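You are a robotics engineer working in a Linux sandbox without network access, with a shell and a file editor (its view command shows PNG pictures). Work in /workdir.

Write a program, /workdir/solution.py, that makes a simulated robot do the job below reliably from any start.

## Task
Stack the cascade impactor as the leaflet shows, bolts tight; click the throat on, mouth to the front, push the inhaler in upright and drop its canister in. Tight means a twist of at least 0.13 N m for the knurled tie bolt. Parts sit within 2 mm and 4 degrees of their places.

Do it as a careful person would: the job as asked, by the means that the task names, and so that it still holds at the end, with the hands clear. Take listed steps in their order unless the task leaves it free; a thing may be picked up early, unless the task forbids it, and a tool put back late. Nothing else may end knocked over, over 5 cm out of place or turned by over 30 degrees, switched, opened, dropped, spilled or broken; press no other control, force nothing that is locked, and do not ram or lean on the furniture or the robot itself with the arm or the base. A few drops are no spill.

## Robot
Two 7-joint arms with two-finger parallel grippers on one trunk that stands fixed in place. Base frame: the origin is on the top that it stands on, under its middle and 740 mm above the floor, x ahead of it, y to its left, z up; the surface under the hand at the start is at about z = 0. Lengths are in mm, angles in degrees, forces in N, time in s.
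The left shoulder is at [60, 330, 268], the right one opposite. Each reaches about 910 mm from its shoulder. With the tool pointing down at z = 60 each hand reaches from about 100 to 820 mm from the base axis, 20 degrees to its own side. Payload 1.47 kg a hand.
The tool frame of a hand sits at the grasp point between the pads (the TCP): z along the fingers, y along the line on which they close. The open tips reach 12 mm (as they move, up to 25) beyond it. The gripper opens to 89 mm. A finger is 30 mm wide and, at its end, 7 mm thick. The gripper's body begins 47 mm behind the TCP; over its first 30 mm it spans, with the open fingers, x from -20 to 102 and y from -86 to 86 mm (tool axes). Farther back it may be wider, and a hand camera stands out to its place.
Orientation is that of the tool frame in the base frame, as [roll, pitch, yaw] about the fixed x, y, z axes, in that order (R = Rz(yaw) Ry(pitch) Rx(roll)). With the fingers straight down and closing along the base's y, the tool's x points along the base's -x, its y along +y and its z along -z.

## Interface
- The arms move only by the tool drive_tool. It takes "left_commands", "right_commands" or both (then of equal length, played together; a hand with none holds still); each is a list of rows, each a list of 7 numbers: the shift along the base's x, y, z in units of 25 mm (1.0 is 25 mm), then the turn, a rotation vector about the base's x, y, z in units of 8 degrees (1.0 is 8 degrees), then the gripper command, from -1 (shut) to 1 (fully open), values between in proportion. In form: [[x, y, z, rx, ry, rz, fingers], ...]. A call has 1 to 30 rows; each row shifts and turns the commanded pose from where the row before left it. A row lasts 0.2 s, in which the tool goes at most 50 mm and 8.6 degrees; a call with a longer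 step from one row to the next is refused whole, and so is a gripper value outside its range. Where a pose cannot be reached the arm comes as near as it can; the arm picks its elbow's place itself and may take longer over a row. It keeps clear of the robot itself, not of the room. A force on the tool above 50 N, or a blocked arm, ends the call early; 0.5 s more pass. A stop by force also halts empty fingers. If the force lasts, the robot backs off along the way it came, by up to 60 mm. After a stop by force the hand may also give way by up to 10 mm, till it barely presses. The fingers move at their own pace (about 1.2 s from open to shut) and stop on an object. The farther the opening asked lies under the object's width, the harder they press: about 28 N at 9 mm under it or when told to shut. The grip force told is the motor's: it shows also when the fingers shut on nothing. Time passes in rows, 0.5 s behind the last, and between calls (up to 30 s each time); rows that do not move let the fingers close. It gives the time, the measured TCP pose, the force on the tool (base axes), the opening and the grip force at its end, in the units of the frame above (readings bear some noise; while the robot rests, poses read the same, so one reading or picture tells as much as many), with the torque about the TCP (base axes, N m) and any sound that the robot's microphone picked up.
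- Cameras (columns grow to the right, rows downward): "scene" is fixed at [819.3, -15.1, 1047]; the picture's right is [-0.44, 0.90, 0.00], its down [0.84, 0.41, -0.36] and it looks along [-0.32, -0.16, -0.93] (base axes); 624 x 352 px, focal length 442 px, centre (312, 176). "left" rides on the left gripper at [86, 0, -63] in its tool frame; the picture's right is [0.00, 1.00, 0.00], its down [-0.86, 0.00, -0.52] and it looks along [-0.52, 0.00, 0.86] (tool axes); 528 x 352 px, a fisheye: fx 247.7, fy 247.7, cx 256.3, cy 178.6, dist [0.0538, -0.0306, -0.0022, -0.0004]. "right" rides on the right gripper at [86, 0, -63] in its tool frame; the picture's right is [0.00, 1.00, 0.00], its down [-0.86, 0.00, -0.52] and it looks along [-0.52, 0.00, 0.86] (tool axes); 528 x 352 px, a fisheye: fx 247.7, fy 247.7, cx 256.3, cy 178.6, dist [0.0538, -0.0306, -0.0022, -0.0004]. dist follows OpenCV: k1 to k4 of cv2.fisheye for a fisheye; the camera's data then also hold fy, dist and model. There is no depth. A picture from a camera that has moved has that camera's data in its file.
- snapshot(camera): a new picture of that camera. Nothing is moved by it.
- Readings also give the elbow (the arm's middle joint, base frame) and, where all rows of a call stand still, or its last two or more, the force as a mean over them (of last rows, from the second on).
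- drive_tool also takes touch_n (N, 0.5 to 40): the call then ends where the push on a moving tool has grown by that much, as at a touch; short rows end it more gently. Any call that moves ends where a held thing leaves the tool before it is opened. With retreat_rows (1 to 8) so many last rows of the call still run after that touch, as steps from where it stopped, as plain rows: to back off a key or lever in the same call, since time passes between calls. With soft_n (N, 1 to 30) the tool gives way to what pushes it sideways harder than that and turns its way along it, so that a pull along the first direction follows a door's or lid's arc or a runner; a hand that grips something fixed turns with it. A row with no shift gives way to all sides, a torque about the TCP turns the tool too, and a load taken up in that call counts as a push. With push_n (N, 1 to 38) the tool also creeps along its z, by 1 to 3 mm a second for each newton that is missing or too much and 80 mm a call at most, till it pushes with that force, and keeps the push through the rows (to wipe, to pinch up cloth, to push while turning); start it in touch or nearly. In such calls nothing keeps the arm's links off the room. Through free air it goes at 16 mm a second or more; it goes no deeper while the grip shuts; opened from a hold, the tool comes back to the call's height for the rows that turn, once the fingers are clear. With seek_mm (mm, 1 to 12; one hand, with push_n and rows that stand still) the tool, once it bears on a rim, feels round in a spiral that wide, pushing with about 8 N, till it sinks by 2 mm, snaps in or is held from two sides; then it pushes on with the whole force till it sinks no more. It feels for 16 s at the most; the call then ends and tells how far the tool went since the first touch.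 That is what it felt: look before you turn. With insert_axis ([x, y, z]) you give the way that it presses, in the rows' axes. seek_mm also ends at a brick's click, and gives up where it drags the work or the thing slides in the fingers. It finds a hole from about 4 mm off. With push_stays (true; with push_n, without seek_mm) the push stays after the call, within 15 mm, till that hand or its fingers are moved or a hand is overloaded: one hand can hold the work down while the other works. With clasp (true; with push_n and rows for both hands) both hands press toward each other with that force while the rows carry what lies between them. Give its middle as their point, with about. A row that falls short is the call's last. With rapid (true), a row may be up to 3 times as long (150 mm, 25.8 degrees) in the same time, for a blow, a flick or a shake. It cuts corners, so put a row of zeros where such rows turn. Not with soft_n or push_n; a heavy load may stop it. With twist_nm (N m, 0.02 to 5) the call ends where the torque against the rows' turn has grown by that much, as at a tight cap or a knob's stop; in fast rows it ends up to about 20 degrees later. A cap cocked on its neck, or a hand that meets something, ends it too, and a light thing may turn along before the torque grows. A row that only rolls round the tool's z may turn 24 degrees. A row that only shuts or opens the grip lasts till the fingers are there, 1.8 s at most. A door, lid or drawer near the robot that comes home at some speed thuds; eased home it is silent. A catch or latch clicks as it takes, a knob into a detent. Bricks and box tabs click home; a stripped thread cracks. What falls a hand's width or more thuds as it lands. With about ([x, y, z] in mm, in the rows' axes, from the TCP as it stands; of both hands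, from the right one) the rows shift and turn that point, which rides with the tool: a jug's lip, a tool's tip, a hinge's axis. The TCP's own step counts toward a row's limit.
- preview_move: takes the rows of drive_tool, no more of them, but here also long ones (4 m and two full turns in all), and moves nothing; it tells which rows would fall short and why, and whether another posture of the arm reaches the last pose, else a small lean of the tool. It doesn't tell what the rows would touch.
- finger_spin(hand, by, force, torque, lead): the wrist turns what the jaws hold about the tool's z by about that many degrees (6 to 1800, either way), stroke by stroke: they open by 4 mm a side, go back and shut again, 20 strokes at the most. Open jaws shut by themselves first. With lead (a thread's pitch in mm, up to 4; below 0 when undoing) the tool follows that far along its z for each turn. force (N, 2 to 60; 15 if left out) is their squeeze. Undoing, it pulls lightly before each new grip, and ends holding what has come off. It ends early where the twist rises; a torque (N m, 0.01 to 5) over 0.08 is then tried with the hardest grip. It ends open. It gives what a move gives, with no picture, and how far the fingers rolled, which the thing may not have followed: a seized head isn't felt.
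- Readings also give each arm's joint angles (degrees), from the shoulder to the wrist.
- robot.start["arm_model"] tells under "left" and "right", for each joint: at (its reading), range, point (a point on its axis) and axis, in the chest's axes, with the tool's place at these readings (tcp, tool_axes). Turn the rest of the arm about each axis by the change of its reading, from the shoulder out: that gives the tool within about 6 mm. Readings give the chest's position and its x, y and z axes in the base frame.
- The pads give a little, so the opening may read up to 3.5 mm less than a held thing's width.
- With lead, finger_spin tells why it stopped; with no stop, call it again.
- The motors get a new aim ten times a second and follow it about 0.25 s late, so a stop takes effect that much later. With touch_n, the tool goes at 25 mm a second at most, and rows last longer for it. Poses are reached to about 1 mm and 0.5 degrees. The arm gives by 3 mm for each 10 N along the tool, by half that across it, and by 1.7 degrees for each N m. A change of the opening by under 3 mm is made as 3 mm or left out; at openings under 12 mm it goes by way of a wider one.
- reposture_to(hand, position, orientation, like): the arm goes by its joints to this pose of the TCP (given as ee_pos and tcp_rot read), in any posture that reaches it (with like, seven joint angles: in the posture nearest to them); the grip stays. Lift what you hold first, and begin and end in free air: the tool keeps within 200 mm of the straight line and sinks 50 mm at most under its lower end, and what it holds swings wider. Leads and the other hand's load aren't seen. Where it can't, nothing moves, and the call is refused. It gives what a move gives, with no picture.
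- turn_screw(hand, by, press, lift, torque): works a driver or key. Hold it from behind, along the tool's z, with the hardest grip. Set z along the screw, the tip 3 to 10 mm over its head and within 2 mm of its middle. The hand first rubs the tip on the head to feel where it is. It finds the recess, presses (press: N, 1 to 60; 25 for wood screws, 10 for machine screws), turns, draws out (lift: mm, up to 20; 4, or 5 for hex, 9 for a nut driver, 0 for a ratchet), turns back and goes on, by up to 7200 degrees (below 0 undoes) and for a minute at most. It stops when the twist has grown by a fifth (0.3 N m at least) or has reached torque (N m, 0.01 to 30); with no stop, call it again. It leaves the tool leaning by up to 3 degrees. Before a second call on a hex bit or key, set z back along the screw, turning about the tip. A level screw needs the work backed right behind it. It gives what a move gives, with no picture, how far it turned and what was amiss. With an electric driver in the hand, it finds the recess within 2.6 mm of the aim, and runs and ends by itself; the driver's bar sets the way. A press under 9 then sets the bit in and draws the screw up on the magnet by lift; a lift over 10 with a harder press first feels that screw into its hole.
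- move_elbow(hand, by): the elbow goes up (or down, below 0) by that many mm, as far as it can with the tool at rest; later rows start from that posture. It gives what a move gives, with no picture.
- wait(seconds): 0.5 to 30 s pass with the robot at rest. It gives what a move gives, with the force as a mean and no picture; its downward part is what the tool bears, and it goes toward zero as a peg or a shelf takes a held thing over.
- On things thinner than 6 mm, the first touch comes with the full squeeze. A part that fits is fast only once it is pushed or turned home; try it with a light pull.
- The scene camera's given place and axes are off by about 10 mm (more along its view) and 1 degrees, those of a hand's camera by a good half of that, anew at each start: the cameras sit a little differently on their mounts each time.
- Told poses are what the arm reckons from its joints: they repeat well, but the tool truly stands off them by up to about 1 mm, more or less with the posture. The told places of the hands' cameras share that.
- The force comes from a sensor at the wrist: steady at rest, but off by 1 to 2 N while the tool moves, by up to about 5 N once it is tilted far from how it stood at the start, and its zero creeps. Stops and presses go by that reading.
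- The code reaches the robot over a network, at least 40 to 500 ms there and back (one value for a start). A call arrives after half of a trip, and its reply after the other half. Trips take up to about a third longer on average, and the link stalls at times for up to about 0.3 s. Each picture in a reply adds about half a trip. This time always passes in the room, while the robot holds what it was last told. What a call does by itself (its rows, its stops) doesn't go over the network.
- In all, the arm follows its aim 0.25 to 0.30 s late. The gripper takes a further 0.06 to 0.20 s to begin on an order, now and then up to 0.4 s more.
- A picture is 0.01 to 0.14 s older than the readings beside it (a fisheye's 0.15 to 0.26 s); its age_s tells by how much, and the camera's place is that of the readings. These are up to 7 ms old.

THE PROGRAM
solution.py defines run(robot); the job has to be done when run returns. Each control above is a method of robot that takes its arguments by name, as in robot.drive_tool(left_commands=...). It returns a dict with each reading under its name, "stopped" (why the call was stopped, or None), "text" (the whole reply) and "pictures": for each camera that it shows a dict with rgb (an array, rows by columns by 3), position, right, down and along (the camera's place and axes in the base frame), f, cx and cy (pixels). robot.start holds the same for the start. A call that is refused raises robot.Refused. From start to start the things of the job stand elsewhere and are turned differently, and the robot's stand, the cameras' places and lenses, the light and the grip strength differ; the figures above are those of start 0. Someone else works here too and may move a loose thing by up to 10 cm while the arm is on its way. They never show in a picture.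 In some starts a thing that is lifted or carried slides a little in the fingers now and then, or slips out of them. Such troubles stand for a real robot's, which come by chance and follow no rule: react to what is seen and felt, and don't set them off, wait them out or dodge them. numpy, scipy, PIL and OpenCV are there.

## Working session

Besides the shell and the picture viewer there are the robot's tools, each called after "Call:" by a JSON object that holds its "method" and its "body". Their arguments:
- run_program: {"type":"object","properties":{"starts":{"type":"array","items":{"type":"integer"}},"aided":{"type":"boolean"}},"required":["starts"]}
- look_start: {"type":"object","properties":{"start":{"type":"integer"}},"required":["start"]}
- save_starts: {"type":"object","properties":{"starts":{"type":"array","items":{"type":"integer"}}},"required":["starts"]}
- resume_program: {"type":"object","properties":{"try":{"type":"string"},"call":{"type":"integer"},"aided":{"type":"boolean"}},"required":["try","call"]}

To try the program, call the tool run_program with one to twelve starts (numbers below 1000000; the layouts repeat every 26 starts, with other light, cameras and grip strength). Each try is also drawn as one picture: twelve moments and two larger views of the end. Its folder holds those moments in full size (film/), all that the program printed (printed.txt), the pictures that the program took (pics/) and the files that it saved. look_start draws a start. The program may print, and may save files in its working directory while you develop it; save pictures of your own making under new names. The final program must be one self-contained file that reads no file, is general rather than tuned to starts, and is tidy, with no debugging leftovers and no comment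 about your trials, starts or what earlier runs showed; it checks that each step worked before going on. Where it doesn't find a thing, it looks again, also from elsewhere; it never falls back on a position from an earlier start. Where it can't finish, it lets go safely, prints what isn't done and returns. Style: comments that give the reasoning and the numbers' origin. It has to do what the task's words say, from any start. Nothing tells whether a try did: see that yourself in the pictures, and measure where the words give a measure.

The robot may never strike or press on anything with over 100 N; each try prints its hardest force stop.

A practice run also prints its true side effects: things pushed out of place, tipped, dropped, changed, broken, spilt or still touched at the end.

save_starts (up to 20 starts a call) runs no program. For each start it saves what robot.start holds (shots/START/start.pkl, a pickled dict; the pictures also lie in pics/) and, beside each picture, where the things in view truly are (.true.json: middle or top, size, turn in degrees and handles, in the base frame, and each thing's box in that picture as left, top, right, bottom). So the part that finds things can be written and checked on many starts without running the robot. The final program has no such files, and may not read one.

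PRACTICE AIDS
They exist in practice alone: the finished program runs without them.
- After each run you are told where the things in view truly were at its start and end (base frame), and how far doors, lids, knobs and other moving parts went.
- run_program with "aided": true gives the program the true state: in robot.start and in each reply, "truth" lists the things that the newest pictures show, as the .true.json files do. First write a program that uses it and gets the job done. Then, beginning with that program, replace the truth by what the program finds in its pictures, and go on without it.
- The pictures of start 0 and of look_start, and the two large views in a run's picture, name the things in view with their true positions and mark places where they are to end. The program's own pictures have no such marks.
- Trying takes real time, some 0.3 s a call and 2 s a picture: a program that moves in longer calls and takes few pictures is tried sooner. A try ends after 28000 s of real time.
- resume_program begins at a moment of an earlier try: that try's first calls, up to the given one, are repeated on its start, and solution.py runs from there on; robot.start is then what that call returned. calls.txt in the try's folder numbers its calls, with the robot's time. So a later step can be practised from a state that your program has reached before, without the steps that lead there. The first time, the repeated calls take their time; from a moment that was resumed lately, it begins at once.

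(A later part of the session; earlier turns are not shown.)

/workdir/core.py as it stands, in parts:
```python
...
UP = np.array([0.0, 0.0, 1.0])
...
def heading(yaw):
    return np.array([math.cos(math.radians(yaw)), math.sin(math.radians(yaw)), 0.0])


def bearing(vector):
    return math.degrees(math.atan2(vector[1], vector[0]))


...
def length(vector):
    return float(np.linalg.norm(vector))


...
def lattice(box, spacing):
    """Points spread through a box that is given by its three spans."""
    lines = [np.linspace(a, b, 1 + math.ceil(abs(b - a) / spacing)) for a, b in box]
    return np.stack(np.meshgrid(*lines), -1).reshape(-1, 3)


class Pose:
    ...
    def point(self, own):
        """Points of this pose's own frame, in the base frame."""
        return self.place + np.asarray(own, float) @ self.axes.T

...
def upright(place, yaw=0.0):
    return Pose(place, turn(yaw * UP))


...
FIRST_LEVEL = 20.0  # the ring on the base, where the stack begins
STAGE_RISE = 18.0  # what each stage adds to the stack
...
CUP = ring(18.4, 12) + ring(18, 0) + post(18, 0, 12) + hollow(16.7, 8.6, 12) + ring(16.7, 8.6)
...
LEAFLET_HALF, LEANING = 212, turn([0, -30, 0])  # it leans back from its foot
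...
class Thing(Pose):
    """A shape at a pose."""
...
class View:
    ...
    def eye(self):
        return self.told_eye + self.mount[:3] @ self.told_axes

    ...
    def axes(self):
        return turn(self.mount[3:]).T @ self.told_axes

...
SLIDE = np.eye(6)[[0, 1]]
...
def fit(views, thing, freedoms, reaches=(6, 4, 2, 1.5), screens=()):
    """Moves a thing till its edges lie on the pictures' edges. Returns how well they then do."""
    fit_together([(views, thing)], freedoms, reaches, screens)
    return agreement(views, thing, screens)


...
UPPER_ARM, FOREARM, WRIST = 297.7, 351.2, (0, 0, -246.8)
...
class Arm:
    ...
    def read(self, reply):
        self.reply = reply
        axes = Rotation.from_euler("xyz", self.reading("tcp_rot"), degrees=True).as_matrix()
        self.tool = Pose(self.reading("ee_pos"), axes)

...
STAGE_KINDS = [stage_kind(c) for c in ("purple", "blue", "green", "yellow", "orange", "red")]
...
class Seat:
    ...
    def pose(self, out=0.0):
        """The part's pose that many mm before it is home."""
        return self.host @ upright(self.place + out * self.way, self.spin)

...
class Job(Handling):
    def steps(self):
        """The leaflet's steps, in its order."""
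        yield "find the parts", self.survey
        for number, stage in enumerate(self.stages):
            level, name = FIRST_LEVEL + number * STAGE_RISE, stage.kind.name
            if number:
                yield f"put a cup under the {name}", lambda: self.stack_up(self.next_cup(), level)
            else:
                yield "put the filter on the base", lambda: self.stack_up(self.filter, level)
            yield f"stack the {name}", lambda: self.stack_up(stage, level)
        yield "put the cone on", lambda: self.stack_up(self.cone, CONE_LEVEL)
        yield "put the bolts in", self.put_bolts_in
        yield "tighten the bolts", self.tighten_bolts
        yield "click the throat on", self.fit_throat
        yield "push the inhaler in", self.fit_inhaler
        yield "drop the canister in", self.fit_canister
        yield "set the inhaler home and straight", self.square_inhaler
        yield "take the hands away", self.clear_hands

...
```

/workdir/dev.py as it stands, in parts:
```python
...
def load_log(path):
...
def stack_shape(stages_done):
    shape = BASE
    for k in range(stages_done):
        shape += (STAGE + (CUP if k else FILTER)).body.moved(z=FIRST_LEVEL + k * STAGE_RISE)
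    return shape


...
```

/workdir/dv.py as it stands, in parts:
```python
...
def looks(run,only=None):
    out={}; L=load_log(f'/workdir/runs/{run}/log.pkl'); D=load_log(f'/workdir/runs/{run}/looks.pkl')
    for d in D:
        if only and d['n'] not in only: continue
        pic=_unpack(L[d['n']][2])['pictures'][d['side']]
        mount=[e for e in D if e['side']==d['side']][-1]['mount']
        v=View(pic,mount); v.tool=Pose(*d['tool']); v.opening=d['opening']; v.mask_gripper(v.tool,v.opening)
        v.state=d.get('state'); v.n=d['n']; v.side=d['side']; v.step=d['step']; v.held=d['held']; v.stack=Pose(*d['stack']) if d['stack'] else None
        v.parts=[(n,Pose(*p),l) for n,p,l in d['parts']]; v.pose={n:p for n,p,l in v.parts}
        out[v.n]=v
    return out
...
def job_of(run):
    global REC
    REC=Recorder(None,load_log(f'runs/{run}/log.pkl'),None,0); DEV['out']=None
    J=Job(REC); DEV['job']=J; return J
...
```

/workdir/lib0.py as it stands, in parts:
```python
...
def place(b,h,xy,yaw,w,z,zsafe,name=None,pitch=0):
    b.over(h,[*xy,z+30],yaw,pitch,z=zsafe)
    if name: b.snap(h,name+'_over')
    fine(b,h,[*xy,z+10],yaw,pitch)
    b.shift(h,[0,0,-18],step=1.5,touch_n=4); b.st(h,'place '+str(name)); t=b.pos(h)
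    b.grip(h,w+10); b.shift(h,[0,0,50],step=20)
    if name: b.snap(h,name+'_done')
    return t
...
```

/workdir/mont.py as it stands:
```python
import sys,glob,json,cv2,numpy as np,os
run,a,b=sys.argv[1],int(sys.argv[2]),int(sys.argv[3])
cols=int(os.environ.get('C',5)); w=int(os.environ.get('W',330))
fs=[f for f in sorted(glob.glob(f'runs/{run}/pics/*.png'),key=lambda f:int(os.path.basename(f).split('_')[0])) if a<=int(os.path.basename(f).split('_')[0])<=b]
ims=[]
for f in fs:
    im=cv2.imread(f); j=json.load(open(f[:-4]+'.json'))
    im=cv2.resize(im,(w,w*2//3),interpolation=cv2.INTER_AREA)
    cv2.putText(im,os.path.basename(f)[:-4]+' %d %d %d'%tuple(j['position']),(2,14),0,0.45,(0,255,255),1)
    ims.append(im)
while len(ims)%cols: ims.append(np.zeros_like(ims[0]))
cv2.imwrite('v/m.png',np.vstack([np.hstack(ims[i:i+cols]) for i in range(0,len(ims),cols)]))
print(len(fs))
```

Call:
{"method": "run_program", "body": {"starts": [107,108,109,111], "aided": true}}

```text
start 107: the program ran to its end; ended at 718 s after 241 calls; force stops 0; side effects: wj inhaler on the floor; picture: runs/055_start107/film.png
truly, at the start (base frame, mm): impactor base middle [535.0, -103.0, 26.0], turned 73.0 degrees; black filter cassette middle [610.0, 189.0, 14.0], turned 97.0 degrees; purple impactor stage middle [446.0, -426.0, 19.0], turned 90.0 degrees; collection cup middle [617.0, 122.0, 14.0], turned 97.0 degrees; blue impactor stage middle [533.0, -426.0, 19.0], turned 90.0 degrees; collection cup middle [625.0, 54.0, 14.0], turned 97.0 degrees; green impactor stage middle [446.0, -340.0, 19.0], turned 90.0 degrees; collection cup middle [620.0, -255.0, 14.0], turned 90.0 degrees; yellow impactor stage middle [533.0, -254.0, 19.0], turned 90.0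 degrees; collection cup middle [620.0, -340.0, 14.0], turned 90.0 degrees; orange impactor stage middle [446.0, -254.0, 19.0], turned 90.0 degrees; collection cup middle [620.0, -425.0, 14.0], turned 90.0 degrees; red impactor stage middle [533.0, -340.0, 19.0], turned 90.0 degrees; inlet cone middle [449.0, 70.0, 26.0], turned 97.0 degrees; test inhaler middle [548.0, 58.0, 36.0], turned 97.0 degrees; test canister middle [540.0, 155.0, 36.0], turned 97.0 degrees
truly, at the end (base frame, mm): impactor base middle [535.0, -103.0, 26.0], turned 73.0 degrees; black filter cassette middle [610.0, 190.0, 14.0], turned 54.0 degrees; purple impactor stage middle [446.0, -426.0, 19.0], turned 90.0 degrees; collection cup middle [617.0, 122.0, 14.0], turned 97.0 degrees; blue impactor stage middle [533.0, -426.0, 19.0], turned 90.0 degrees; collection cup middle [625.0, 54.0, 14.0], turned 97.0 degrees; green impactor stage middle [446.0, -340.0, 19.0], turned 90.0 degrees; collection cup middle [621.0, -255.0, 14.0], turned 90.0 degrees; yellow impactor stage middle [533.0, -254.0, 19.0], turned 90.0 degrees; collection cup middle [620.0, -340.0, 14.0], turned 90.0 degrees; orange impactor stage middle [446.0, -254.0, 19.0], turned 90.0 degrees; collection cup middle [610.0, -188.0, 6.0], turned 111.0 degrees; red impactor stage middle [533.0, -340.0, 19.0], turned 90.0 degrees; inlet cone middle [449.0, 71.0, 26.0], turned 97.0 degrees; test inhaler middle [1356.0, -19.0, -712.0], turned 116.0 degrees; test canister middle [540.0, 155.0, 36.0], turned 97.0 degrees
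calls 241 real 1969 cpu 686

start 108: the program ran to its end; ended at 716 s after 204 calls; force stops 0; side effects: none; picture: runs/055_start108/film.png
truly, at the start (base frame, mm): impactor base middle [517.0, -95.0, 26.0], turned 91.0 degrees; black filter cassette middle [596.0, 201.0, 14.0], turned 100.0 degrees; purple impactor stage middle [453.0, -434.0, 19.0], turned 93.0 degrees; collection cup middle [608.0, 134.0, 14.0], turned 100.0 degrees; blue impactor stage middle [540.0, -428.0, 19.0], turned 93.0 degrees; collection cup middle [620.0, 68.0, 14.0], turned 100.0 degrees; green impactor stage middle [448.0, -348.0, 19.0], turned 93.0 degrees; collection cup middle [617.0, -252.0, 14.0], turned 93.0 degrees; yellow impactor stage middle [530.0, -257.0, 19.0], turned 93.0 degrees; collection cup middle [622.0, -337.0, 14.0], turned 93.0 degrees; orange impactor stage middle [443.0, -262.0, 19.0], turned 93.0 degrees; collection cup middle [627.0, -422.0, 14.0], turned 93.0 degrees; red impactor stage middle [535.0, -343.0, 19.0], turned 93.0 degrees; inlet cone middle [444.0, 72.0, 26.0], turned 100.0 degrees; test inhaler middle [542.0, 67.0, 36.0], turned 100.0 degrees; test canister middle [529.0, 163.0, 36.0], turned 100.0 degrees
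truly, at the end (base frame, mm): impactor base middle [517.0, -95.0, 26.0], turned 91.0 degrees; black filter cassette middle [596.0, 201.0, 14.0], turned 100.0 degrees; purple impactor stage middle [453.0, -434.0, 19.0], turned 93.0 degrees; collection cup middle [608.0, 134.0, 14.0], turned 100.0 degrees; blue impactor stage middle [540.0, -428.0, 19.0], turned 93.0 degrees; collection cup middle [620.0, 68.0, 14.0], turned 100.0 degrees; green impactor stage middle [448.0, -348.0, 19.0], turned 93.0 degrees; collection cup middle [617.0, -252.0, 14.0], turned 93.0 degrees; yellow impactor stage middle [530.0, -257.0, 19.0], turned 93.0 degrees; collection cup middle [622.0, -337.0, 14.0], turned 93.0 degrees; orange impactor stage middle [443.0, -262.0, 19.0], turned 93.0 degrees; collection cup middle [627.0, -422.0, 14.0], turned 93.0 degrees; red impactor stage middle [535.0, -343.0, 19.0], turned 93.0 degrees; inlet cone middle [443.0, 72.0, 26.0], turned 100.0 degrees; test inhaler middle [329.0, -20.0, 28.0], turned 10.0 degrees; test canister middle [529.0, 163.0, 36.0], turned 100.0 degrees
calls 204 real 2040 cpu 861

start 109: the program ran to its end; ended at 746 s after 223 calls; force stops 0; side effects: wj throat on the floor; picture: runs/055_start109/film.png
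truly, at the start (base frame, mm): impactor base middle [536.0, -112.0, 26.0], turned 91.0 degrees; black filter cassette middle [619.0, 182.0, 14.0], turned 92.0 degrees; purple impactor stage middle [442.0, -439.0, 19.0], turned 92.0 degrees; collection cup middle [622.0, 114.0, 14.0], turned 92.0 degrees; blue impactor stage middle [529.0, -436.0, 19.0], turned 92.0 degrees; collection cup middle [624.0, 46.0, 14.0], turned 92.0 degrees; green impactor stage middle [439.0, -353.0, 19.0], turned 92.0 degrees; collection cup middle [610.0, -262.0, 14.0], turned 92.0 degrees; yellow impactor stage middle [523.0, -264.0, 19.0], turned 92.0 degrees; collection cup middle [613.0, -347.0, 14.0], turned 92.0 degrees; orange impactor stage middle [436.0, -267.0, 19.0], turned 92.0 degrees; collection cup middle [616.0, -432.0, 14.0], turned 92.0 degrees; red impactor stage middle [526.0, -350.0, 19.0], turned 92.0 degrees; inlet cone middle [450.0, 76.0, 26.0], turned 92.0 degrees; test inhaler middle [547.0, 56.0, 36.0], turned 92.0 degrees; test canister middle [547.0, 153.0, 36.0], turned 92.0 degrees
truly, at the end (base frame, mm): impactor base middle [536.0, -112.0, 26.0], turned 91.0 degrees; black filter cassette middle [619.0, 181.0, 14.0], turned 130.0 degrees; purple impactor stage middle [442.0, -439.0, 19.0], turned 92.0 degrees; collection cup middle [622.0, 114.0, 14.0], turned 92.0 degrees; blue impactor stage middle [529.0, -436.0, 19.0], turned 92.0 degrees; collection cup middle [624.0, 46.0, 14.0], turned 92.0 degrees; green impactor stage middle [439.0, -353.0, 19.0], turned 92.0 degrees; collection cup middle [610.0, -262.0, 14.0], turned 92.0 degrees; yellow impactor stage middle [523.0, -264.0, 19.0], turned 92.0 degrees; collection cup middle [613.0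, -347.0, 14.0], turned 92.0 degrees; orange impactor stage middle [436.0, -267.0, 19.0], turned 92.0 degrees; collection cup middle [616.0, -432.0, 14.0], turned 92.0 degrees; red impactor stage middle [526.0, -350.0, 19.0], turned 92.0 degrees; inlet cone middle [449.0, 75.0, 26.0], turned 92.0 degrees; test inhaler middle [547.0, 56.0, 36.0], turned 92.0 degrees; test canister middle [547.0, 153.0, 36.0], turned 92.0 degrees
calls 223 real 2094 cpu 818

start 111: the program ran to its end; ended at 812 s after 275 calls; force stops 0; side effects: none; picture: runs/055_start111/film.png
truly, at the start (base frame, mm): impactor base middle [493.0, -105.0, 26.0], turned 102.0 degrees; black filter cassette middle [628.0, 191.0, 14.0], turned 93.0 degrees; purple impactor stage middle [427.0, -427.0, 19.0], turned 85.0 degrees; collection cup middle [632.0, 123.0, 14.0], turned 93.0 degrees; blue impactor stage middle [513.0, -435.0, 19.0], turned 85.0 degrees; collection cup middle [635.0, 56.0, 14.0], turned 93.0 degrees; green impactor stage middle [434.0, -342.0, 19.0], turned 85.0 degrees; collection cup middle [615.0, -272.0, 14.0], turned 85.0 degrees; yellow impactor stage middle [528.0, -264.0, 19.0], turned 85.0 degrees; collection cup middle [607.0, -357.0, 14.0], turned 85.0 degrees; orange impactor stage middle [442.0, -256.0, 19.0], turned 85.0 degrees; collection cup middle [600.0, -442.0, 14.0], turned 85.0 degrees; red impactor stage middle [521.0, -349.0, 19.0], turned 85.0 degrees; inlet cone middle [461.0, 82.0, 26.0], turned 93.0 degrees; test inhaler middle [558.0, 65.0, 36.0], turned 93.0 degrees; test canister middle [557.0, 162.0, 36.0], turned 93.0 degrees
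truly, at the end (base frame, mm): impactor base middle [493.0, -105.0, 26.0], turned 102.0 degrees; black filter cassette middle [627.0, 191.0, 14.0], turned 93.0 degrees; purple impactor stage middle [427.0, -427.0, 19.0], turned 85.0 degrees; collection cup middle [631.0, 123.0, 14.0], turned 93.0 degrees; blue impactor stage middle [513.0, -435.0, 19.0], turned 85.0 degrees; collection cup middle [635.0, 55.0, 14.0], turned 93.0 degrees; green impactor stage middle [434.0, -342.0, 19.0], turned 85.0 degrees; collection cup middle [615.0, -272.0, 14.0], turned 85.0 degrees; yellow impactor stage middle [528.0, -264.0, 19.0], turned 85.0 degrees; collection cup middle [391.0, -110.0, 18.0], turned -152.0 degrees; orange impactor stage middle [455.0, -268.0, 19.0], turned 91.0 degrees; collection cup middle [600.0, -442.0, 14.0], turned 85.0 degrees; red impactor stage middle [521.0, -349.0, 19.0], turned 85.0 degrees; inlet cone middle [301.0, -48.0, 18.0], turned 16.0 degrees; test inhaler middle [574.0, 93.0, 36.0], turned -134.0 degrees; test canister middle [556.0, 161.0, 36.0], turned 93.0 degrees
calls 275 real 1967 cpu 630
```

```bash
cd /workdir; for s in 107 108 109 111; do echo "== $s"; grep -E "DROP|\] found|TRUTH|RECOVERED|Trouble|plan |search |NOT TAKEN|lost by|gripped" runs/055_start$s/trace.txt | grep -v "raise\|File" | sed -E 's/ +/ /g' | cut -c1-150; done
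```

```text
== 107
[35 80] DROP cone
[35 80] plan cone left toll 0 take 9 goal 0 total 10 lean 0 0 roll -50 -50 54 [448.74 69.96 8. ] tilt 0 0
[44 116] gripped 54.00 26.70 [0.18 0.26 0.7 ]
[50 127] search cone [511.77 -27.79 0. ]
[64 186] found cone [521.45 -14.38 25.7 ] 18.13 -88.75
[64 186] TRUTH ([521.0, -15.0, 25.0], 'yaw', -179.0, 'tilt', 18, [-5.0, 55.0])
[64 186] plan cone right toll 14 take 24 goal 90 total 115 lean 2 20 roll 73 -83 30 [330. 10. 0.] tilt 18 0
[72 226] gripped 29.10 27.10 [0.19 0.15 0.78]
[79 239] search cone [330. 10. 0.]
[92 298] found cone [329.46 10.59 18.2 ] 0.00 -46.73
[92 298] TRUTH ([330.0, 10.0, 18.0], 'yaw', 44.0, 'tilt', 0, [0.0, 36.0])
[92 298] plan cone left toll 1 take 11 goal 0 total 12 lean -6 -6 roll -87 -50 54 [448.74 69.96 8. ] tilt 0 0
[100 339] gripped 54.00 27.50 [-0.01 -0.2 -0.25]
[111 351] RECOVERED ([449.0, 71.0, 26.0], 'yaw', 97.0, 'tilt', 0, [8.0, 44.0]) [448.74 69.96 26.2 ]
[111 351] DROP filter
[111 351] plan filter left toll 1 take 3 goal 0 total 3 lean -6 -6 roll 44 -1 36 [609.62 189.21 8. ] tilt 0 0
[119 363] gripped 36.00 27.70 [ 0.48 -0.4 -0.23]
[125 372] search filter [599.4 31.92 0. ]
[137 408] found filter [592.23 29.81 13.5 ] 0.00 -68.56
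[137 408] TRUTH ([593.0, 30.0, 14.0], 'yaw', 76.0, 'tilt', 0, [8.0, 20.0])
[137 408] plan filter left toll 12 take 21 goal 4 total 25 lean -24 -24 roll -53 14 36 [609.62 189.21 8. ] tilt 0 0
[145 430] gripped 32.70 27.80 [ 0.11 -0.46 1.21]
[147 433] plan filter left toll 1 take 26 goal 0 total 26 lean -6 -6 roll 36 -1 36 [609.62 189.21 8. ] tilt 0 0
[155 443] gripped 36.00 28.10 [ 0.34 -0.09 0.67]
[166 456] RECOVERED ([610.0, 190.0, 14.0], 'yaw', 54.0, 'tilt', 0, [8.0, 20.0]) [609.62 189.21 13.5 ]
[166 456] DROP cup
[166 456] plan cup right toll 0 take 2 goal 0 total 2 lean 0 0 roll -20 -5 36 [ 620.28 -424.32 8. ] tilt 0 0
[174 471] gripped 35.70 27.20 [ 0.3 -0.2 0.6]
[180 480] search cup [ 592.52 -232.48 0. ]
[193 519] found cup [ 610.39 -187.13 6. ] 180.00 9.35
[193 519] TRUTH ([610.0, -188.0, 6.0], 'yaw', 111.0, 'tilt', 180, [0.0, 12.0])
[193 519] plan cup right toll 13 take 25 goal 65 total 90 lean 60 -30 roll 106 66 36 [ 603. -404.8 25.93] tilt 180 90
<run_path>.Trouble: the right arm was stopped: stopped in row 2 (right hand): the arm was blocked (upper arm on something outside); the commanded pose
[201 544] DROP inhaler
[201 544] plan inhaler left toll 0 take 12 goal 0 total 15 lean 0 0 roll -144 -144 28.30 [555.33 58.93 8. ] tilt 0 0
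[210 565] gripped 28.50 27.90 [ 1.11 -0.5 -0.07]
[216 577] search inhaler [571.63 -29.63 0. ]
[231 640] search inhaler [ 540. -140. 0.]
<run_path>.Trouble: time
== 108
[37 91] DROP throat
[37 91] plan throat
[37 91] plan throat left toll 6 take 15 goal 0 total 16 lean 0 0 roll -56 -56 51 [409.58 164.91 8. ] tilt 0 0
[47 134] gripped 51.20 27.50 [-0.24 0.46 0.42]
[53 144] search throat [505.09 16.48 0. ]
[67 203] found throat [510.3 29.46 24.49] 91.20 -64.07
[67 203] TRUTH None
[67 203] plan throat left toll 11 take 20 goal 181 total 200 lean 1 0 roll -74 -40 51 [ 430.6 -138.1 16.2] tilt 91 90
[75 248] gripped 50.90 27.60 [-0.38 0.37 -0.06]
[81 258] search throat [ 430.6 -138.1 0. ]
[95 321] found throat [ 420.19 -112.12 16.24] 89.06 -153.01
[95 321] TRUTH None
[95 321] plan throat right toll 8 take 17 goal 38 total 59 lean -19 70 roll 57 -98 51 [380.82 -85.3 -4. ] tilt 89 0
[103 356] gripped 50.90 27.80 [-0.45 -0.23 0.59]
[110 372] search throat [380.82 -85.3 0. ]
[122 429] found throat [403.57 -70.17 19.9 ] 30.72 31.06
[122 429] TRUTH None
[122 429] plan throat right toll 9 take 18 goal 6 total 29 lean -1 30 roll -6 -46 30 [409.58 164.91 8. ] tilt 31 0
[130 468] gripped 30.10 27.90 [-0.11 -0.08 -0.78]
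[143 487] RECOVERED None [420.02 166.73 36.1 ]
[143 487] DROP inhaler
[143 487] plan inhaler left toll 0 take 12 goal 0 total 15 lean 0 0 roll -142 -142 28.30 [550.71 68.56 8. ] tilt 0 0
[152 508] gripped 28.50 28.30 [-0.07 -0.52 -0.27]
[157 520] search inhaler [557.22 -17.78 0. ]
[174 590] found inhaler [569.79 14.24 19.75] 76.14 -150.22
[174 590] TRUTH ([569.0, 14.0, 19.0], 'yaw', -54.0, 'tilt', 77, [-5.0, 42.0])
[174 590] plan inhaler left toll 5 take 15 goal 5 total 24 lean -16 60 roll 122 -128 28.30 [330.98 -27.79 0. ] tilt 76 0
[184 639] gripped 28.00 27.90 [-0.52 0.57 1.16]
[192 658] search inhaler [330.98 -27.79 0. ]
<run_path>.Trouble: time
== 109
[35 93] DROP filter
[35 93] plan filter left toll 0 take 9 goal 0 total 9 lean 0 0 roll -0 -0 36 [619.19 180.79 8. ] tilt 0 0
[45 131] gripped 35.70 27.80 [-0.06 -0.03 0. ]
[50 142] search filter [605.89 24.07 0. ]
[64 180] found filter [634.99 50.27 25.12] 0.94 0.00
[64 180] TRUTH ([635.0, 51.0, 26.0], 'yaw', 90.0, 'tilt', 0, [20.0, 32.0])
[64 180] plan filter left toll 6 take 8 goal 91 total 98 lean 1 0 roll -67 -39 36 [ 420. -110. 0.] tilt 1 0
[72 212] gripped 36.00 28.30 [ 0.15 -0.28 -0.01]
[79 225] search filter [ 420. -110. 0.]
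[92 268] found filter [ 419.44 -112.02 5.5 ] 0.00 -232.59
[92 268] TRUTH ([419.0, -111.0, 6.0], 'yaw', 92.0, 'tilt', 0, [0.0, 12.0])
[92 268] plan filter left toll 0 take 8 goal 0 total 8 lean 0 0 roll -2 -0 36 [619.19 180.79 8. ] tilt 0 0
[102 298] gripped 35.40 28.00 [0.22 0.43 0.3 ]
[113 316] RECOVERED ([619.0, 181.0, 14.0], 'yaw', 130.0, 'tilt', 0, [8.0, 20.0]) [619.19 180.79 13.5 ]
[113 316] DROP cone
[113 316] plan cone left toll 0 take 9 goal 0 total 10 lean 0 0 roll -55 -55 54 [449.79 75.01 8. ] tilt 0 0
[121 330] gripped 54.10 27.00 [ 0.78 -0.89 0. ]
[126 340] search cone [507.58 -28.7 0. ]
[139 402] found cone [506.08 -35.08 26.29] 19.85 -257.48
[139 402] TRUTH ([506.0, -34.0, 26.0], 'yaw', -168.0, 'tilt', 20, [-5.0, 56.0])
[139 402] plan cone right toll 15 take 24 goal 90 total 115 lean 0 20 roll 82 63 30 [330. 100. 0.] tilt 20 0
[147 449] gripped 28.90 27.80 [ 0.1 -0.21 -0.01]
[153 461] search cone [330. 100. 0.]
[166 525] found cone [328.8 98.97 18.2 ] 0.00 -254.45
[166 525] TRUTH ([329.0, 100.0, 18.0], 'yaw', -164.0, 'tilt', 0, [0.0, 36.0])
[166 525] plan cone left toll 1 take 11 goal 0 total 11 lean -6 -6 roll 56 -54 54 [449.79 75.01 8. ] tilt 0 0
[174 560] gripped 54.10 27.50 [-0.01 0.08 0.35]
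[185 576] RECOVERED ([449.0, 75.0, 26.0], 'yaw', 92.0, 'tilt', 0, [8.0, 44.0]) [449.79 75.01 26.2 ]
[185 576] DROP throat
[185 576] plan throat
[185 576] plan throat left toll 6 take 15 goal 0 total 15 lean 0 0 roll -65 -65 51 [429.69 171.14 8. ] tilt 0 0
[194 591] gripped 50.70 27.40 [0.16 0.45 0.02]
[199 602] search throat [509.8 5.55 0. ]
[206 616] search throat [540. 140. 0.]
[212 660] search throat [ 540. -140. 0.]
[219 709] search throat [300. 140. 0.]
<run_path>.Trouble: time
== 111
[34 80] DROP throat
[34 80] plan throat
[34 80] plan throat left toll 6 take 15 goal 0 total 15 lean 0 0 roll -66 -66 51 [438.09 177.51 8. ] tilt 0 0
[42 118] gripped 50.80 27.40 [ 0.22 -0.89 0.02]
[48 128] search throat [501.86 14.67 0. ]
[63 189] found throat [469.59 -11.33 26.2 ] 91.57 -28.21
[63 189] TRUTH None
[63 189] plan throat right toll 14 take 39 goal 35 total 78 lean -32 60 roll 113 -113 30 [365.3 30.82 -4. ] tilt 92 0
[71 224] gripped 31.60 28.00 [ 0.18 -0.51 -0.07]
[78 241] search throat [365.3 30.82 0. ]
[92 303] found throat [353.15 54.76 19.79] 31.20 -236.65
[92 303] TRUTH None
[92 303] plan throat right toll 6 take 21 goal 6 total 30 lean -1 30 roll 72 -52 30 [438.09 177.51 8. ] tilt 31 0
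[103 344] gripped 30.10 28.40 [-0.27 0.24 0.52]
[121 370] RECOVERED None [448.67 178.02 36.1 ]
[121 370] DROP cup
[121 370] plan cup right toll 0 take 2 goal 0 total 2 lean 0 0 roll -27 3 36 [ 607.75 -358.43 8. ] tilt 0 0
[129 382] gripped 36.00 27.60 [0.11 0.13 0.1 ]
[135 390] search cup [ 556.7 -209.76 0. ]
[147 427] found cup [ 562.93 -220.29 11.4 ] 161.47 -239.11
[147 427] TRUTH ([563.0, -219.0, 11.0], 'yaw', -173.0, 'tilt', 161, [-1.0, 24.0])
[147 427] plan cup right toll 16 take 32 goal 68 total 100 lean 34 -40 roll 55 83 36 [ 387. -104.8 17.96] tilt 161 90
[156 452] gripped 35.60 27.60 [0.02 0.19 0.29]
[164 465] search cup [ 387. -104.8 0. ]
[177 498] found cup [ 440.09 -252.51 29.75] 29.44 -119.52
[177 498] TRUTH ([391.0, -110.0, 18.0], 'yaw', -152.0, 'tilt', 90, [-7.0, 43.0])
[177 498] plan cup right toll 14 take 28 goal 91 total 121 lean 1 30 roll 37 -71 36 [390. -50. 0.] tilt 29 0
[184 519] gripped 0.00 22.40 [-0.03 -0.17 0.91]
[186 522] plan cup right toll 10 take 39 goal 92 total 130 lean 19 -10 roll -134 -69 36 [390. -50. 0.] tilt 29 0
[190 533] search cup [ 443.43 -258.83 0. ]
[202 570] found cup [ 456.92 -272.69 30.43] 33.23 -225.56
[202 570] TRUTH ([615.0, -272.0, 14.0], 'yaw', 85.0, 'tilt', 0, [8.0, 20.0])
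[202 570] plan cup right toll 10 take 19 goal 90 total 110 lean -23 10 roll -49 103 36 [ 600. -170. 0.] tilt 33 0
[206 593] search cup [ 457.15 -271.57 0. ]
[218 631] found cup [ 453.55 -281.37 13.42] 141.98 88.23
[218 631] TRUTH ([615.0, -272.0, 14.0], 'yaw', 85.0, 'tilt', 0, [8.0, 20.0])
[218 631] plan cup
<run_path>.Trouble: neither hand can take the cup to its place
[222 655] DROP cone
[222 655] plan cone left toll 0 take 9 goal 0 total 10 lean 0 0 roll -55 -55 54 [459.53 81.26 8. ] tilt 0 0
[231 670] gripped 53.90 27.40 [0.18 0.34 0.2 ]
[236 678] search cone [499.55 -19.09 0. ]
[255 751] found cone [566.72 27.37 26.2 ] 0.00 -109.84
[255 751] TRUTH ([568.0, 29.0, 26.0], 'yaw', 160.0, 'tilt', 0, [8.0, 44.0])
[255 751] plan cone
[255 751] plan cone left toll 14 take 16 goal 91 total 108 lean 0 0 roll -10 -121 30 [300. -50. 0.] tilt 0 0
[264 794] gripped 29.40 28.20 [ 0.23 -0.15 -0.32]
[271 807] search cone [300. -50. 0.]
<run_path>.Trouble: time
```

```bash
cd /workdir && grep -A12 "^\[193 519\] plan" runs/055_start107/trace.txt | cut -c1-260 | head -30; awk '/^\[164 465\] search/,/^\[177 498\] found/' runs/055_start111/trace.txt | sed -E 's/ +/ /g' | cut -c1-120 | awk '{k=$4 int($5/10) int($6/10)} 1' | head -70; cat > t75.py <<'E'
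exec(open('dv.py').read())
L=load_log('runs/055_start107/log.pkl')
for n in range(190,202):
    name,args,r=L[n]
    if 'right_ee_pos' in r: print(n,name,len(args.get('right_commands',[])),r['right_ee_pos'],r['right_tcp_rot'],np.round(r['right_joint angles']),r['right_elbow'],str(r['stopped'])[:200])
st=load_log('runs/055_start107/states.pkl')[0][3]; print(st['leaflet'][0],bearing(st['leaflet'][1][:,0]))
E
python3 t75.py
```

```text
[193 519] plan cup right toll 13 take 25 goal 65 total 90 lean 60 -30 roll 106 66 36 [ 603.   -404.8    25.93] tilt 180 90
[195 538]    elbow right [ -15.   57.   17.   67.   34.   93. -130.] [ -15.   57.   17.   66.   34.   94. -130.] None
[196 538]    see cup [ 1.03  0.17 -0.  ] 0.00 0.81
[197 539]    stop stopped in row 2 (right hand): the arm was blocked (upper arm on something outside); the commanded pose is now the measured one None 50.10
[197 539] TROUBLE Traceback (most recent call last):
  File "solution.py", line 2340, in _run
    J.install(part, seat, lambda arm, seat: J.feel_home(arm, seat, 4, beyond=6) < 5)
    ~~~~~~~~~^^^^^^^^^^^^^^^^^^^^^^^^^^^^^^^^^^^^^^^^^^^^^^^^^^^^^^^^^^^^^^^^^^^^^^^
  File "solution.py", line 1732, in install
    if seat.has(part) or self.bring(part, seat, insert):
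                         ~~~~~~~~~~^^^^^^^^^^^^^^^^^^^^
  File "solution.py", line 1707, in bring
    if not self.take(arm, part, grasp):
[164 465] search cup [ 387. -104.8 0. ]
[170 477] candidate [ 440.86 -270.65 15.66] tilt 142 yaw -95 0.97 -13.64 -29.43
[170 477] candidate [ 390.78 -110.61 16.71] tilt 89 yaw 117 0.62 16.71 -1.37
[170 477] candidate [ 446.64 -270.16 15.54] tilt 140 yaw -72 0.85 -13.76 -29.98
[170 477] candidate [ 441.66 -276.44 7.69] tilt 164 yaw -88 0.96 -21.61 -32.26
[170 477] candidate [ 390.73 -110.56 16.93] tilt 91 yaw -63 0.66 16.93 -1.18
[170 477] candidate [ 450.45 -262.25 19.69] tilt 144 yaw -43 0.98 -9.61 -24.93
[170 477] candidate [ 442.46 -272.06 13.6 ] tilt 40 yaw 105 0.92 -15.70 -31.79
[170 477] candidate [ 391.02 -111.14 16.49] tilt 91 yaw 118 0.61 16.49 -1.62
[170 477] candidate [ 439.03 -269.29 16.48] tilt 143 yaw -108 0.97 -12.82 -28.41
[170 477] candidate [ 450.4 -267.19 15.91] tilt 164 yaw -47 0.89 -13.39 -24.08
[170 477] candidate [ 442.83 -275.64 9.1 ] tilt 150 yaw -42 1.00 -20.20 -34.40
[170 477] candidate [ 441.44 -276.62 6.9 ] tilt 19 yaw -92 0.94 -22.40 -33.80
[170 477] candidate [ 519.83 -253.97 39.22] tilt 166 yaw -25 0.76 9.92 -0.20
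[170 477] candidate [ 518.77 -253.91 41.83] tilt 45 yaw 100 0.73 12.53 -4.40
[170 477] candidate [ 514.98 -246.75 22.85] tilt 133 yaw 122 0.75 -6.45 -23.69
[170 477] candidate [ 519.12 -255.98 37.49] tilt 39 yaw 145 0.81 8.19 -7.73
[170 477] candidate [ 440.26 -271.33 13.98] tilt 146 yaw -137 1.00 -15.32 -30.37
[170 477] candidate [ 389.97 -108.97 16.94] tilt 98 yaw -65 0.57 16.94 -1.72
[170 477] candidate [ 519.97 -254.76 39.63] tilt 134 yaw -38 0.80 10.33 -6.77
[170 477] candidate [ 440.29 -252.8 34.86] tilt 137 yaw -69 0.89 5.56 -11.16
[170 477] candidate [ 450.82 -267.59 14.75] tilt 17 yaw -41 0.85 -14.55 -25.44
[170 477] candidate [ 520.33 -257.35 37.22] tilt 16 yaw -23 0.79 7.92 -2.85
[170 477] candidate [ 444.5 -256.04 32.73] tilt 139 yaw -58 0.78 3.43 -12.93
[170 477] candidate [ 440.09 -252.59 35.57] tilt 47 yaw 108 0.85 6.27 -10.96
[170 477] candidate [ 439.5 -268.62 17.32] tilt 140 yaw -142 1.00 -11.98 -28.10
[170 477] candidate [ 525.14 -254.82 38.04] tilt 137 yaw -67 0.77 8.74 -7.92
[170 477] candidate [ 440.85 -271.91 14.3 ] tilt 41 yaw 87 0.94 -15.00 -31.25
[170 477] candidate [ 519.77 -255.66 38.31] tilt 22 yaw 103 0.75 9.01 -3.36
[170 477] candidate [ 439.02 -253.93 26.33] tilt 173 yaw -90 0.80 -2.97 -11.02
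[170 477] candidate [ 440.65 -274.1 11.12] tilt 139 yaw -58 0.95 -18.18 -34.49
[170 477] candidate [ 518.22 -243.06 44.11] tilt 175 yaw 111 0.63 18.11 7.24
[170 477] candidate [ 440.86 -268.81 17.72] tilt 141 yaw -122 0.97 -11.58 -27.60
[170 477] candidate [ 450.79 -261.73 19.55] tilt 146 yaw -31 0.98 -9.75 -24.77
[170 477] candidate [ 442.25 -275.06 10.63] tilt 34 yaw 133 0.84 -18.67 -33.59
[170 477] candidate [ 450.63 -264.16 18.95] tilt 41 yaw 135 0.95 -10.35 -26.64
[170 477] candidate [ 440.41 -273.41 11.53] tilt 169 yaw -118 1.00 -17.77 -27.16
[170 477] candidate [ 524.61 -254.56 36.81] tilt 173 yaw -107 0.83 7.51 -0.77
[170 477] candidate [ 444.18 -271.77 12.73] tilt 28 yaw 173 1.00 -16.57 -30.37
[170 477] candidate [ 525.88 -241.88 25.57] tilt 129 yaw 88 0.63 -3.73 -21.50
[170 477] candidate [ 440.18 -253.44 32.5 ] tilt 21 yaw 78 0.79 3.20 -8.77
[170 477] candidate [ 440.6 -253.44 33.54] tilt 155 yaw -75 0.85 4.24 -8.87
[170 477] candidate [ 444.8 -276.84 10.64] tilt 167 yaw 50 0.82 -18.66 -28.42
[170 477] candidate [ 440.79 -272.66 15.81] tilt 12 yaw 89 0.96 -13.49 -23.13
[170 477] candidate [ 439.19 -259.32 28.46] tilt 140 yaw -90 0.86 -0.84 -17.01
[170 477] candidate [ 442.18 -275.63 10.45] tilt 165 yaw 168 1.00 -18.85 -29.35
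[170 477] candidate [ 441.71 -276.01 8.64] tilt 13 yaw -164 1.00 -20.66 -30.57
[170 477] candidate [ 513.34 -253.03 23.47] tilt 146 yaw 161 0.72 -5.83 -20.88
[170 477] candidate [ 439.43 -270.37 15.49] tilt 40 yaw 70 0.91 -13.81 -29.92
[170 477] candidate [ 517.15 -243.2 50.51] tilt 158 yaw 174 0.62 24.51 8.86
[170 477] candidate [ 450.66 -265.14 17. ] tilt 150 yaw -104 0.89 -12.30 -26.44
[170 477] candidate [ 440.39 -251.3 35.89] tilt 26 yaw 137 0.82 6.59 -6.57
[170 477] candidate [ 451.25 -262.34 19.46] tilt 153 yaw -11 0.98 -9.84 -23.28
[170 477] candidate [ 390.64 -110.25 16.33] tilt 88 yaw 117 0.59 16.33 -1.91
[170 477] candidate [ 446.39 -274.85 8.87] tilt 29 yaw 66 0.76 -20.43 -34.38
[170 477] candidate [ 519.91 -254.2 41.78] tilt 154 yaw -23 0.71 12.48 -0.70
[170 477] candidate [ 441.85 -252.61 32.36] tilt 157 yaw -39 0.83 3.06 -9.44
[170 477] candidate [ 527.33 -254.21 35.84] tilt 40 yaw 83 0.79 6.54 -9.68
[177 498] candidate [ 440.23 -250.7 33.77] tilt 24 yaw 130 0.63 4.47 -8.37
[177 498] candidate [ 432.4 -248.8 9.52] tilt 141 yaw 141 1.00 -19.78 -35.76
[177 498] candidate [ 437.41 -269.04 10.82] tilt 139 yaw -112 0.97 -18.48 -34.71
[177 498] candidate [ 438.77 -254.39 29.45] tilt 168 yaw 139 0.65 0.15 -9.38
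[177 498] candidate [ 440.03 -259.77 28.01] tilt 176 yaw -141 0.69 -1.29 -8.53
[177 498] candidate [ 445.03 -256.58 30.63] tilt 170 yaw 16 0.67 1.33 -7.68
[177 498] candidate [ 437.85 -268.43 12.81] tilt 142 yaw -103 0.97 -16.49 -32.21
[177 498] candidate [ 431.46 -250.69 10.9 ] tilt 140 yaw 158 1.00 -18.40 -34.43
[177 498] candidate [ 443.44 -259.32 20.48] tilt 135 yaw -59 0.77 -8.82 -25.80
[177 498] candidate [ 440.61 -253.53 28.61] tilt 169 yaw 72 0.64 -0.69 -9.92
[177 498] candidate [ 437.5 -246.71 6.03] tilt 141 yaw 113 0.86 -23.27 -39.23
[177 498] candidate [ 445.04 -262.95 19.58] tilt 168 yaw -54 0.95 -9.72 -19.30
191 drive_tool 17 [604.8, -180.4, 104.1] [179.9, 0.1, 124.7] [-26.  36.  49. 102. -32.  56. -89.] [258.1, -381.0, 485.0] None
192 move_elbow 0 [604.7, -180.3, 103.7] [179.9, 0.0, 124.5] [  11.   26.    4.  104.   -2.   50. -108.] [231.0, -290.9, 509.0] None
194 drive_tool 11 [617.3, -197.7, 102.7] [179.5, -59.5, 120.1] [ -15.   57.   17.   67.   34.   93. -130.] [328.0, -387.0, 384.9] None
195 move_elbow 0 [617.9, -198.6, 101.8] [179.6, -59.5, 119.9] [ -15.   57.   17.   66.   34.   94. -130.] [328.1, -387.1, 384.1] None
197 drive_tool 2 [617.7, -198.6, 89.7] [179.3, -59.5, 119.8] [ -15.   58.   17.   67.   34.   92. -131.] [329.0, -387.9, 379.8] stopped in row 2 (right hand): the arm was blocked (upper arm on something outside); the commanded pose is now the measured one
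198 drive_tool 0 [618.3, -199.0, 91.9] [179.2, -59.4, 119.9] [ -15.   58.   17.   67.   34.   92. -131.] [328.9, -387.8, 380.9] None
199 drive_tool 0 [618.3, -199.1, 91.9] [179.2, -59.4, 119.9] [ -15.   58.   17.   67.   34.   92. -131.] [328.9, -387.8, 380.9] None
200 drive_tool 1 [618.2, -198.6, 91.7] [179.0, -59.2, 120.1] [ -15.   58.   17.   67.   34.   92. -131.] [328.9, -388.1, 381.7] None
201 drive_tool 4 [617.9, -198.7, 149.1] [179.3, -59.4, 119.8] [ -16.   53.   18.   67.   34.   96. -127.] [317.1, -388.1, 406.1] None
[ 332. -326.    0.] 0.0
```

```bash
cd /workdir && C=4 W=420 python3 mont.py 055_start111 164 190; ls runs/055_start107/film
```

```text
9
00_0s.png
01_26s.png
02_55s.png
03_79s.png
04_115s.png
05_178s.png
06_233s.png
07_348s.png
08_424s.png
09_508s.png
10_630s.png
11_718s.png
```

View /workdir/v/m.png

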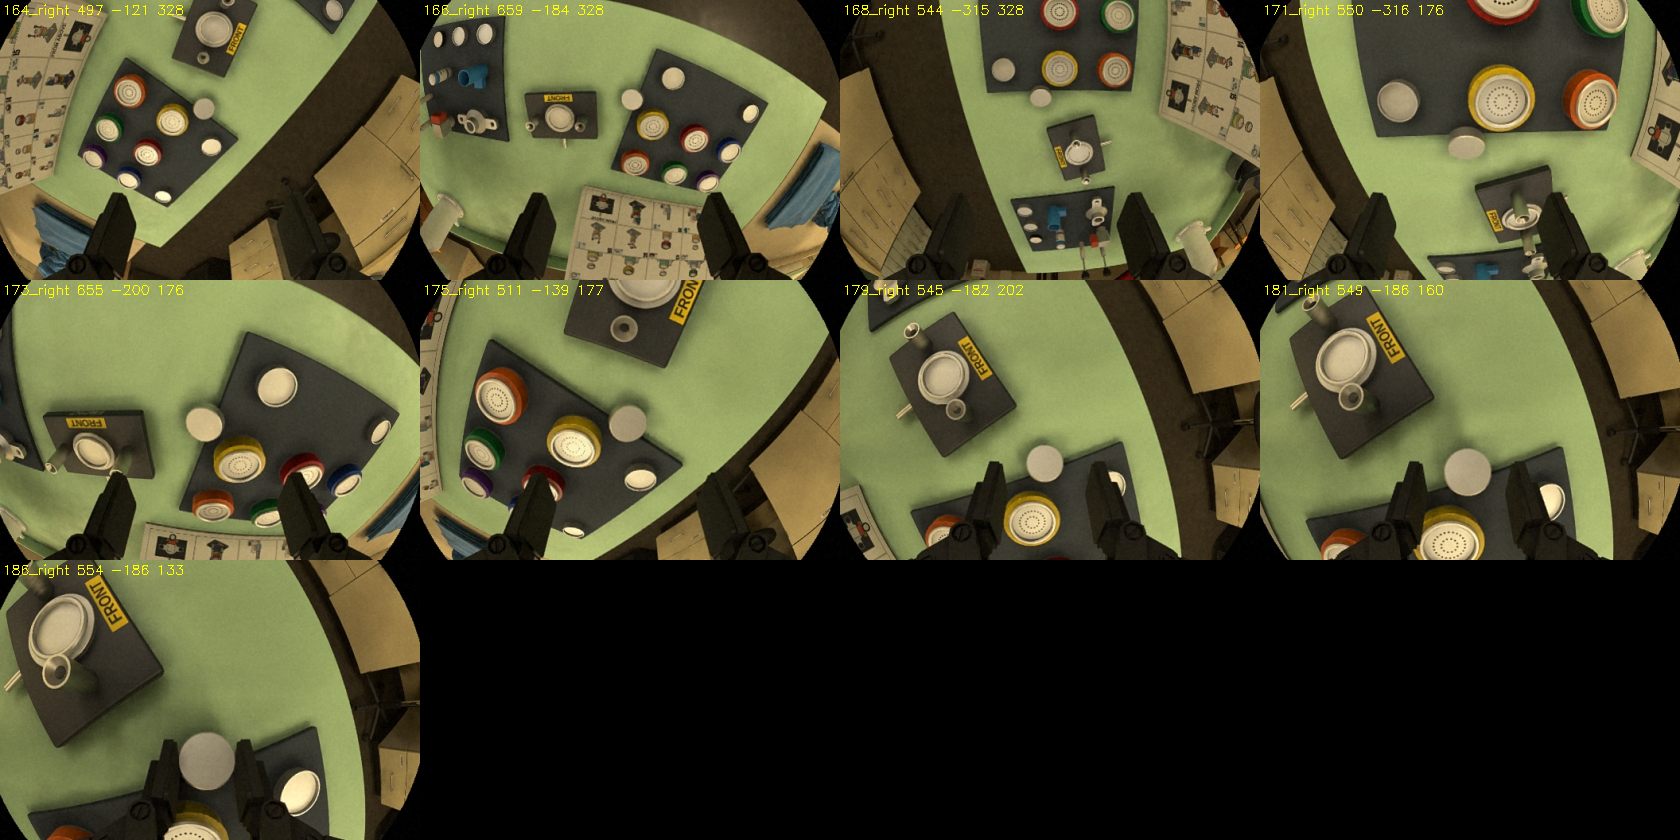

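```bash
cd /workdir && cat > t76.py <<'E'
exec(open('dv.py').read())
def elbow(arm,pose):
    behind, along = pose.point(WRIST) - arm.shoulder, pose.axes[:, 2]
    aside = behind - (behind @ along) * along
    for _ in range(4):
        wrist = behind - 76 * aside / length(aside)
        span = length(wrist)
        cosine = (span ** 2 + FOREARM ** 2 - UPPER_ARM ** 2) / (2 * span * FOREARM)
        pitch = math.asin(wrist[2] / span) - math.acos(min(cosine, 1)) - math.radians(12.75)
        forearm = math.cos(pitch) * heading(bearing(wrist)) + math.sin(pitch) * UP
        aside = forearm - (forearm @ along) * along
    p=pitch+math.radians(12.75)
    return arm.shoulder+wrist-FOREARM*(math.cos(p) * heading(bearing(wrist)) + math.sin(p) * UP), arm.shoulder+wrist
class A: shoulder=np.array([60,-330,268.])
for run in sorted(glob.glob('runs/05[25]_start*')+glob.glob('runs/046*')) if (glob:=__import__('glob')) else []:
    L=load_log(run+'/log.pkl'); st=load_log(run+'/states.pkl')[1][3]; leaf=Pose(*st['leaflet'])
    ridge=leaf.point(lattice(((0,0),(-212,212),(307,307)),8)@LEANING.T); out=[]
    for n,(name,args,r) in enumerate(L):
        if name=='drive_tool' and 'right_commands' in args:
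            tool=Pose(r['right_ee_pos'],Rotation.from_euler('xyz',r['right_tcp_rot'],degrees=True).as_matrix())
            e,w=elbow(A,tool); f=lambda a,b:np.linalg.norm(np.linspace(a,b,40)[:,None]-ridge,axis=2).min()
            out.append((f(A.shoulder,r['right_elbow']),f(A.shoulder,e),f(r['right_elbow'],w),n,length(e-r['right_elbow']),*tool.place))
    out=np.array(out); i=out[:,0].argmin()
    print(run[5:],leaf.place[:2].round(),round(leaf.yaw),'true min %.0f model %.0f'%tuple(out[i,:2]),'n',int(out[i,3]),out[i,5:].round(),'| model min %.0f'%out[:,1].min(),'fore %.0f'%out[:,2].min(),flush=True)
E
cat > t77.py <<'E'
# a cup's outline on an empty stage top
exec(open('dv.py').read())
for run in ('052_start1056','052_start1061','046_start221'):
    D=load_log(f'runs/{run}/looks.pkl'); ns=[]
    for a,b in zip(D,D[1:]):
        if a['step'].startswith('stack the') and b['step']!=a['step'] and 'red' not in a['step']: ns.append(a['n'])
    ns+=[d['n'] for d in D if 'cup' in d['step'] and d['tool'][0][2]>250][:6]
    L=looks(run,ns); J=job_of(run); out=[]
    for n,v in L.items():
        k=[s.name for s in STAGE_KINDS].index(v.step.split('the ')[-1])+v.step.startswith('stack')
        t=Thing(CUP,v.stack@upright((FIRST_LEVEL+k*STAGE_RISE)*UP)); sc=[Thing(stack_shape(k),v.stack)]
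        s=fit([v],t,SLIDE,(3,2,1.5),sc); out.append('%d z%.0f %.2f'%(n,v.eye[2],s))
    print(run,' | '.join(out),flush=True)
E
(python3 t76.py > /tmp/a1.txt 2>&1 & python3 t77.py > /tmp/a2.txt 2>&1; wait); cat /tmp/a1.txt /tmp/a2.txt
```

```text
Traceback (most recent call last):
  File "/workdir/t76.py", line 16, in <module>
    L=load_log(run+'/log.pkl'); st=load_log(run+'/states.pkl')[1][3]; leaf=Pose(*st['leaflet'])
                                   ~~~~~~~~~~~~~~~~~~~~~~~~~~~^^^
IndexError: list index out of range
052_start1056 131 z142 0.44 | 175 z170 0.57 | 232 z175 0.46 | 272 z206 0.54 | 288 z327 0.62 | 290 z328 0.82 | 292 z326 0.84 | 338 z214 0.54
052_start1061 81 z143 0.46 | 120 z169 0.49 | 126 z328 0.64 | 128 z328 0.74 | 130 z329 0.00 | 176 z179 0.45 | 218 z206 0.53 | 260 z216 0.50
046_start221 84 z140 0.43 | 125 z165 0.48 | 165 z177 0.41 | 228 z204 0.55 | 243 z327 0.72 | 245 z326 0.73 | 247 z326 0.86 | 300 z212 0.45
```

```bash
cd /workdir && sed -i "s/states.pkl')\[1\]\[3\]; leaf/states.pkl')[-1][3]\n    if not st['leaflet']: continue\n    leaf/" t76.py && (python3 t76.py > /tmp/a1.txt 2>&1 &  (for r in runs/052* runs/046*; do grep -B1 "seated" $r/trace.txt | grep "see cup" | awk '{printf "%s ",$NF}'; done > /tmp/a2.txt; echo; grep -E "found|search|plan" runs/035_start107/trace.txt | grep cup | cut -c1-100 >> /tmp/a2.txt); wait); cat /tmp/a1.txt /tmp/a2.txt
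```

```text
046_start216 [ 350. -380.] -6 true min 101 model 104 n 85 [ 621. -425.   38.] | model min 104 fore 157
046_start217 [ 354. -312.] 0 true min 105 model 114 n 82 [537. -74.  48.] | model min 108 fore 152
046_start218 [ 362. -304.] 0 true min 93 model 101 n 850 [560.  60.  41.] | model min 101 fore 157
046_start220 [ 346. -296.] 6 true min 98 model 99 n 200 [ 628. -264.   38.] | model min 99 fore 162
046_start221 [ 346. -308.] 3 true min 76 model 87 n 839 [530. 117.  41.] | model min 87 fore 171
046_start222 [ 342. -372.] 0 true min 97 model 99 n 104 [ 608. -423.   38.] | model min 99 fore 153
046_start223 [ 330. -336.] 0 true min 66 model 73 n 770 [561.  60.  42.] | model min 73 fore 161
052_start1042 [ 356. -362.] -3 true min 105 model 109 n 170 [ 616. -267.   38.] | model min 109 fore 154
052_start1056 [ 340. -294.] -6 true min 85 model 88 n 138 [ 628. -429.   38.] | model min 88 fore 135
052_start1057 [ 360. -274.] -6 true min 67 model 110 n 76 [530.  21.  48.] | model min 100 fore 158
052_start1058 [ 352. -266.] 6 true min 103 model 109 n 91 [ 619. -425.   38.] | model min 107 fore 158
052_start1059 [ 352. -394.] -3 true min 106 model 108 n 86 [ 611. -417.   39.] | model min 108 fore 147
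052_start1060 [ 360. -278.] 6 true min 87 model 115 n 110 [552. -68.  47.] | model min 111 fore 142
052_start1061 [ 324. -342.] 0 true min 84 model 85 n 87 [ 608. -428.   38.] | model min 85 fore 175
052_start1062 [ 336. -370.] 0 true min 92 model 92 n 89 [ 618. -418.   38.] | model min 92 fore 167
055_start107 [ 332. -326.] 0 true min 48 model 48 n 197 [ 618. -199.   90.] | model min 48 fore 105
055_start108 [ 344. -354.] 0 true min 101 model 117 n 35 [525. -86.  96.] | model min 111 fore 131
055_start109 [ 336. -298.] -6 true min 101 model 104 n 146 [504. -32.  62.] | model min 104 fore 105
055_start111 [ 332. -382.] -3 true min 93 model 94 n 128 [ 608. -358.   38.] | model min 94 fore 127
0.93 0.88 0.91 0.93 0.93 0.96 0.88 0.77 0.96 0.96 0.93 0.93 0.89 0.95 0.86 0.95 0.84 0.88 0.91 0.86 0.91 0.93 0.91 0.88 0.86 0.95 0.79 0.82 0.91 0.88 0.91 0.75 0.88 0.98 0.96 0.93 0.74 0.70 0.88 0.88 0.98 0.89 0.95 1.00 0.93 0.96 0.80 0.70 0.98 0.98 0.95 0.86 0.88 0.86 0.91 0.93 0.91 0.96 0.95 0.95 0.95 0.91 0.86 0.93 0.89 0.95 0.95 0.95 0.95 0.88 0.96 0.86 0.82 0.63 0.86 [137 251] plan cup left toll 12 take 14 goal 8 total 22 lean -20 70 roll 65 12 36 [365.2  67.   18. 
[168 303] plan cup left toll 13 take 22 goal 5 total 28 lean -30 60 roll 10 11 36 [360.  70.  12.] t
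[197 350] plan cup left toll 12 take 14 goal 68 total 82 lean -20 70 roll -48 12 36 [354.8  73.   18
```

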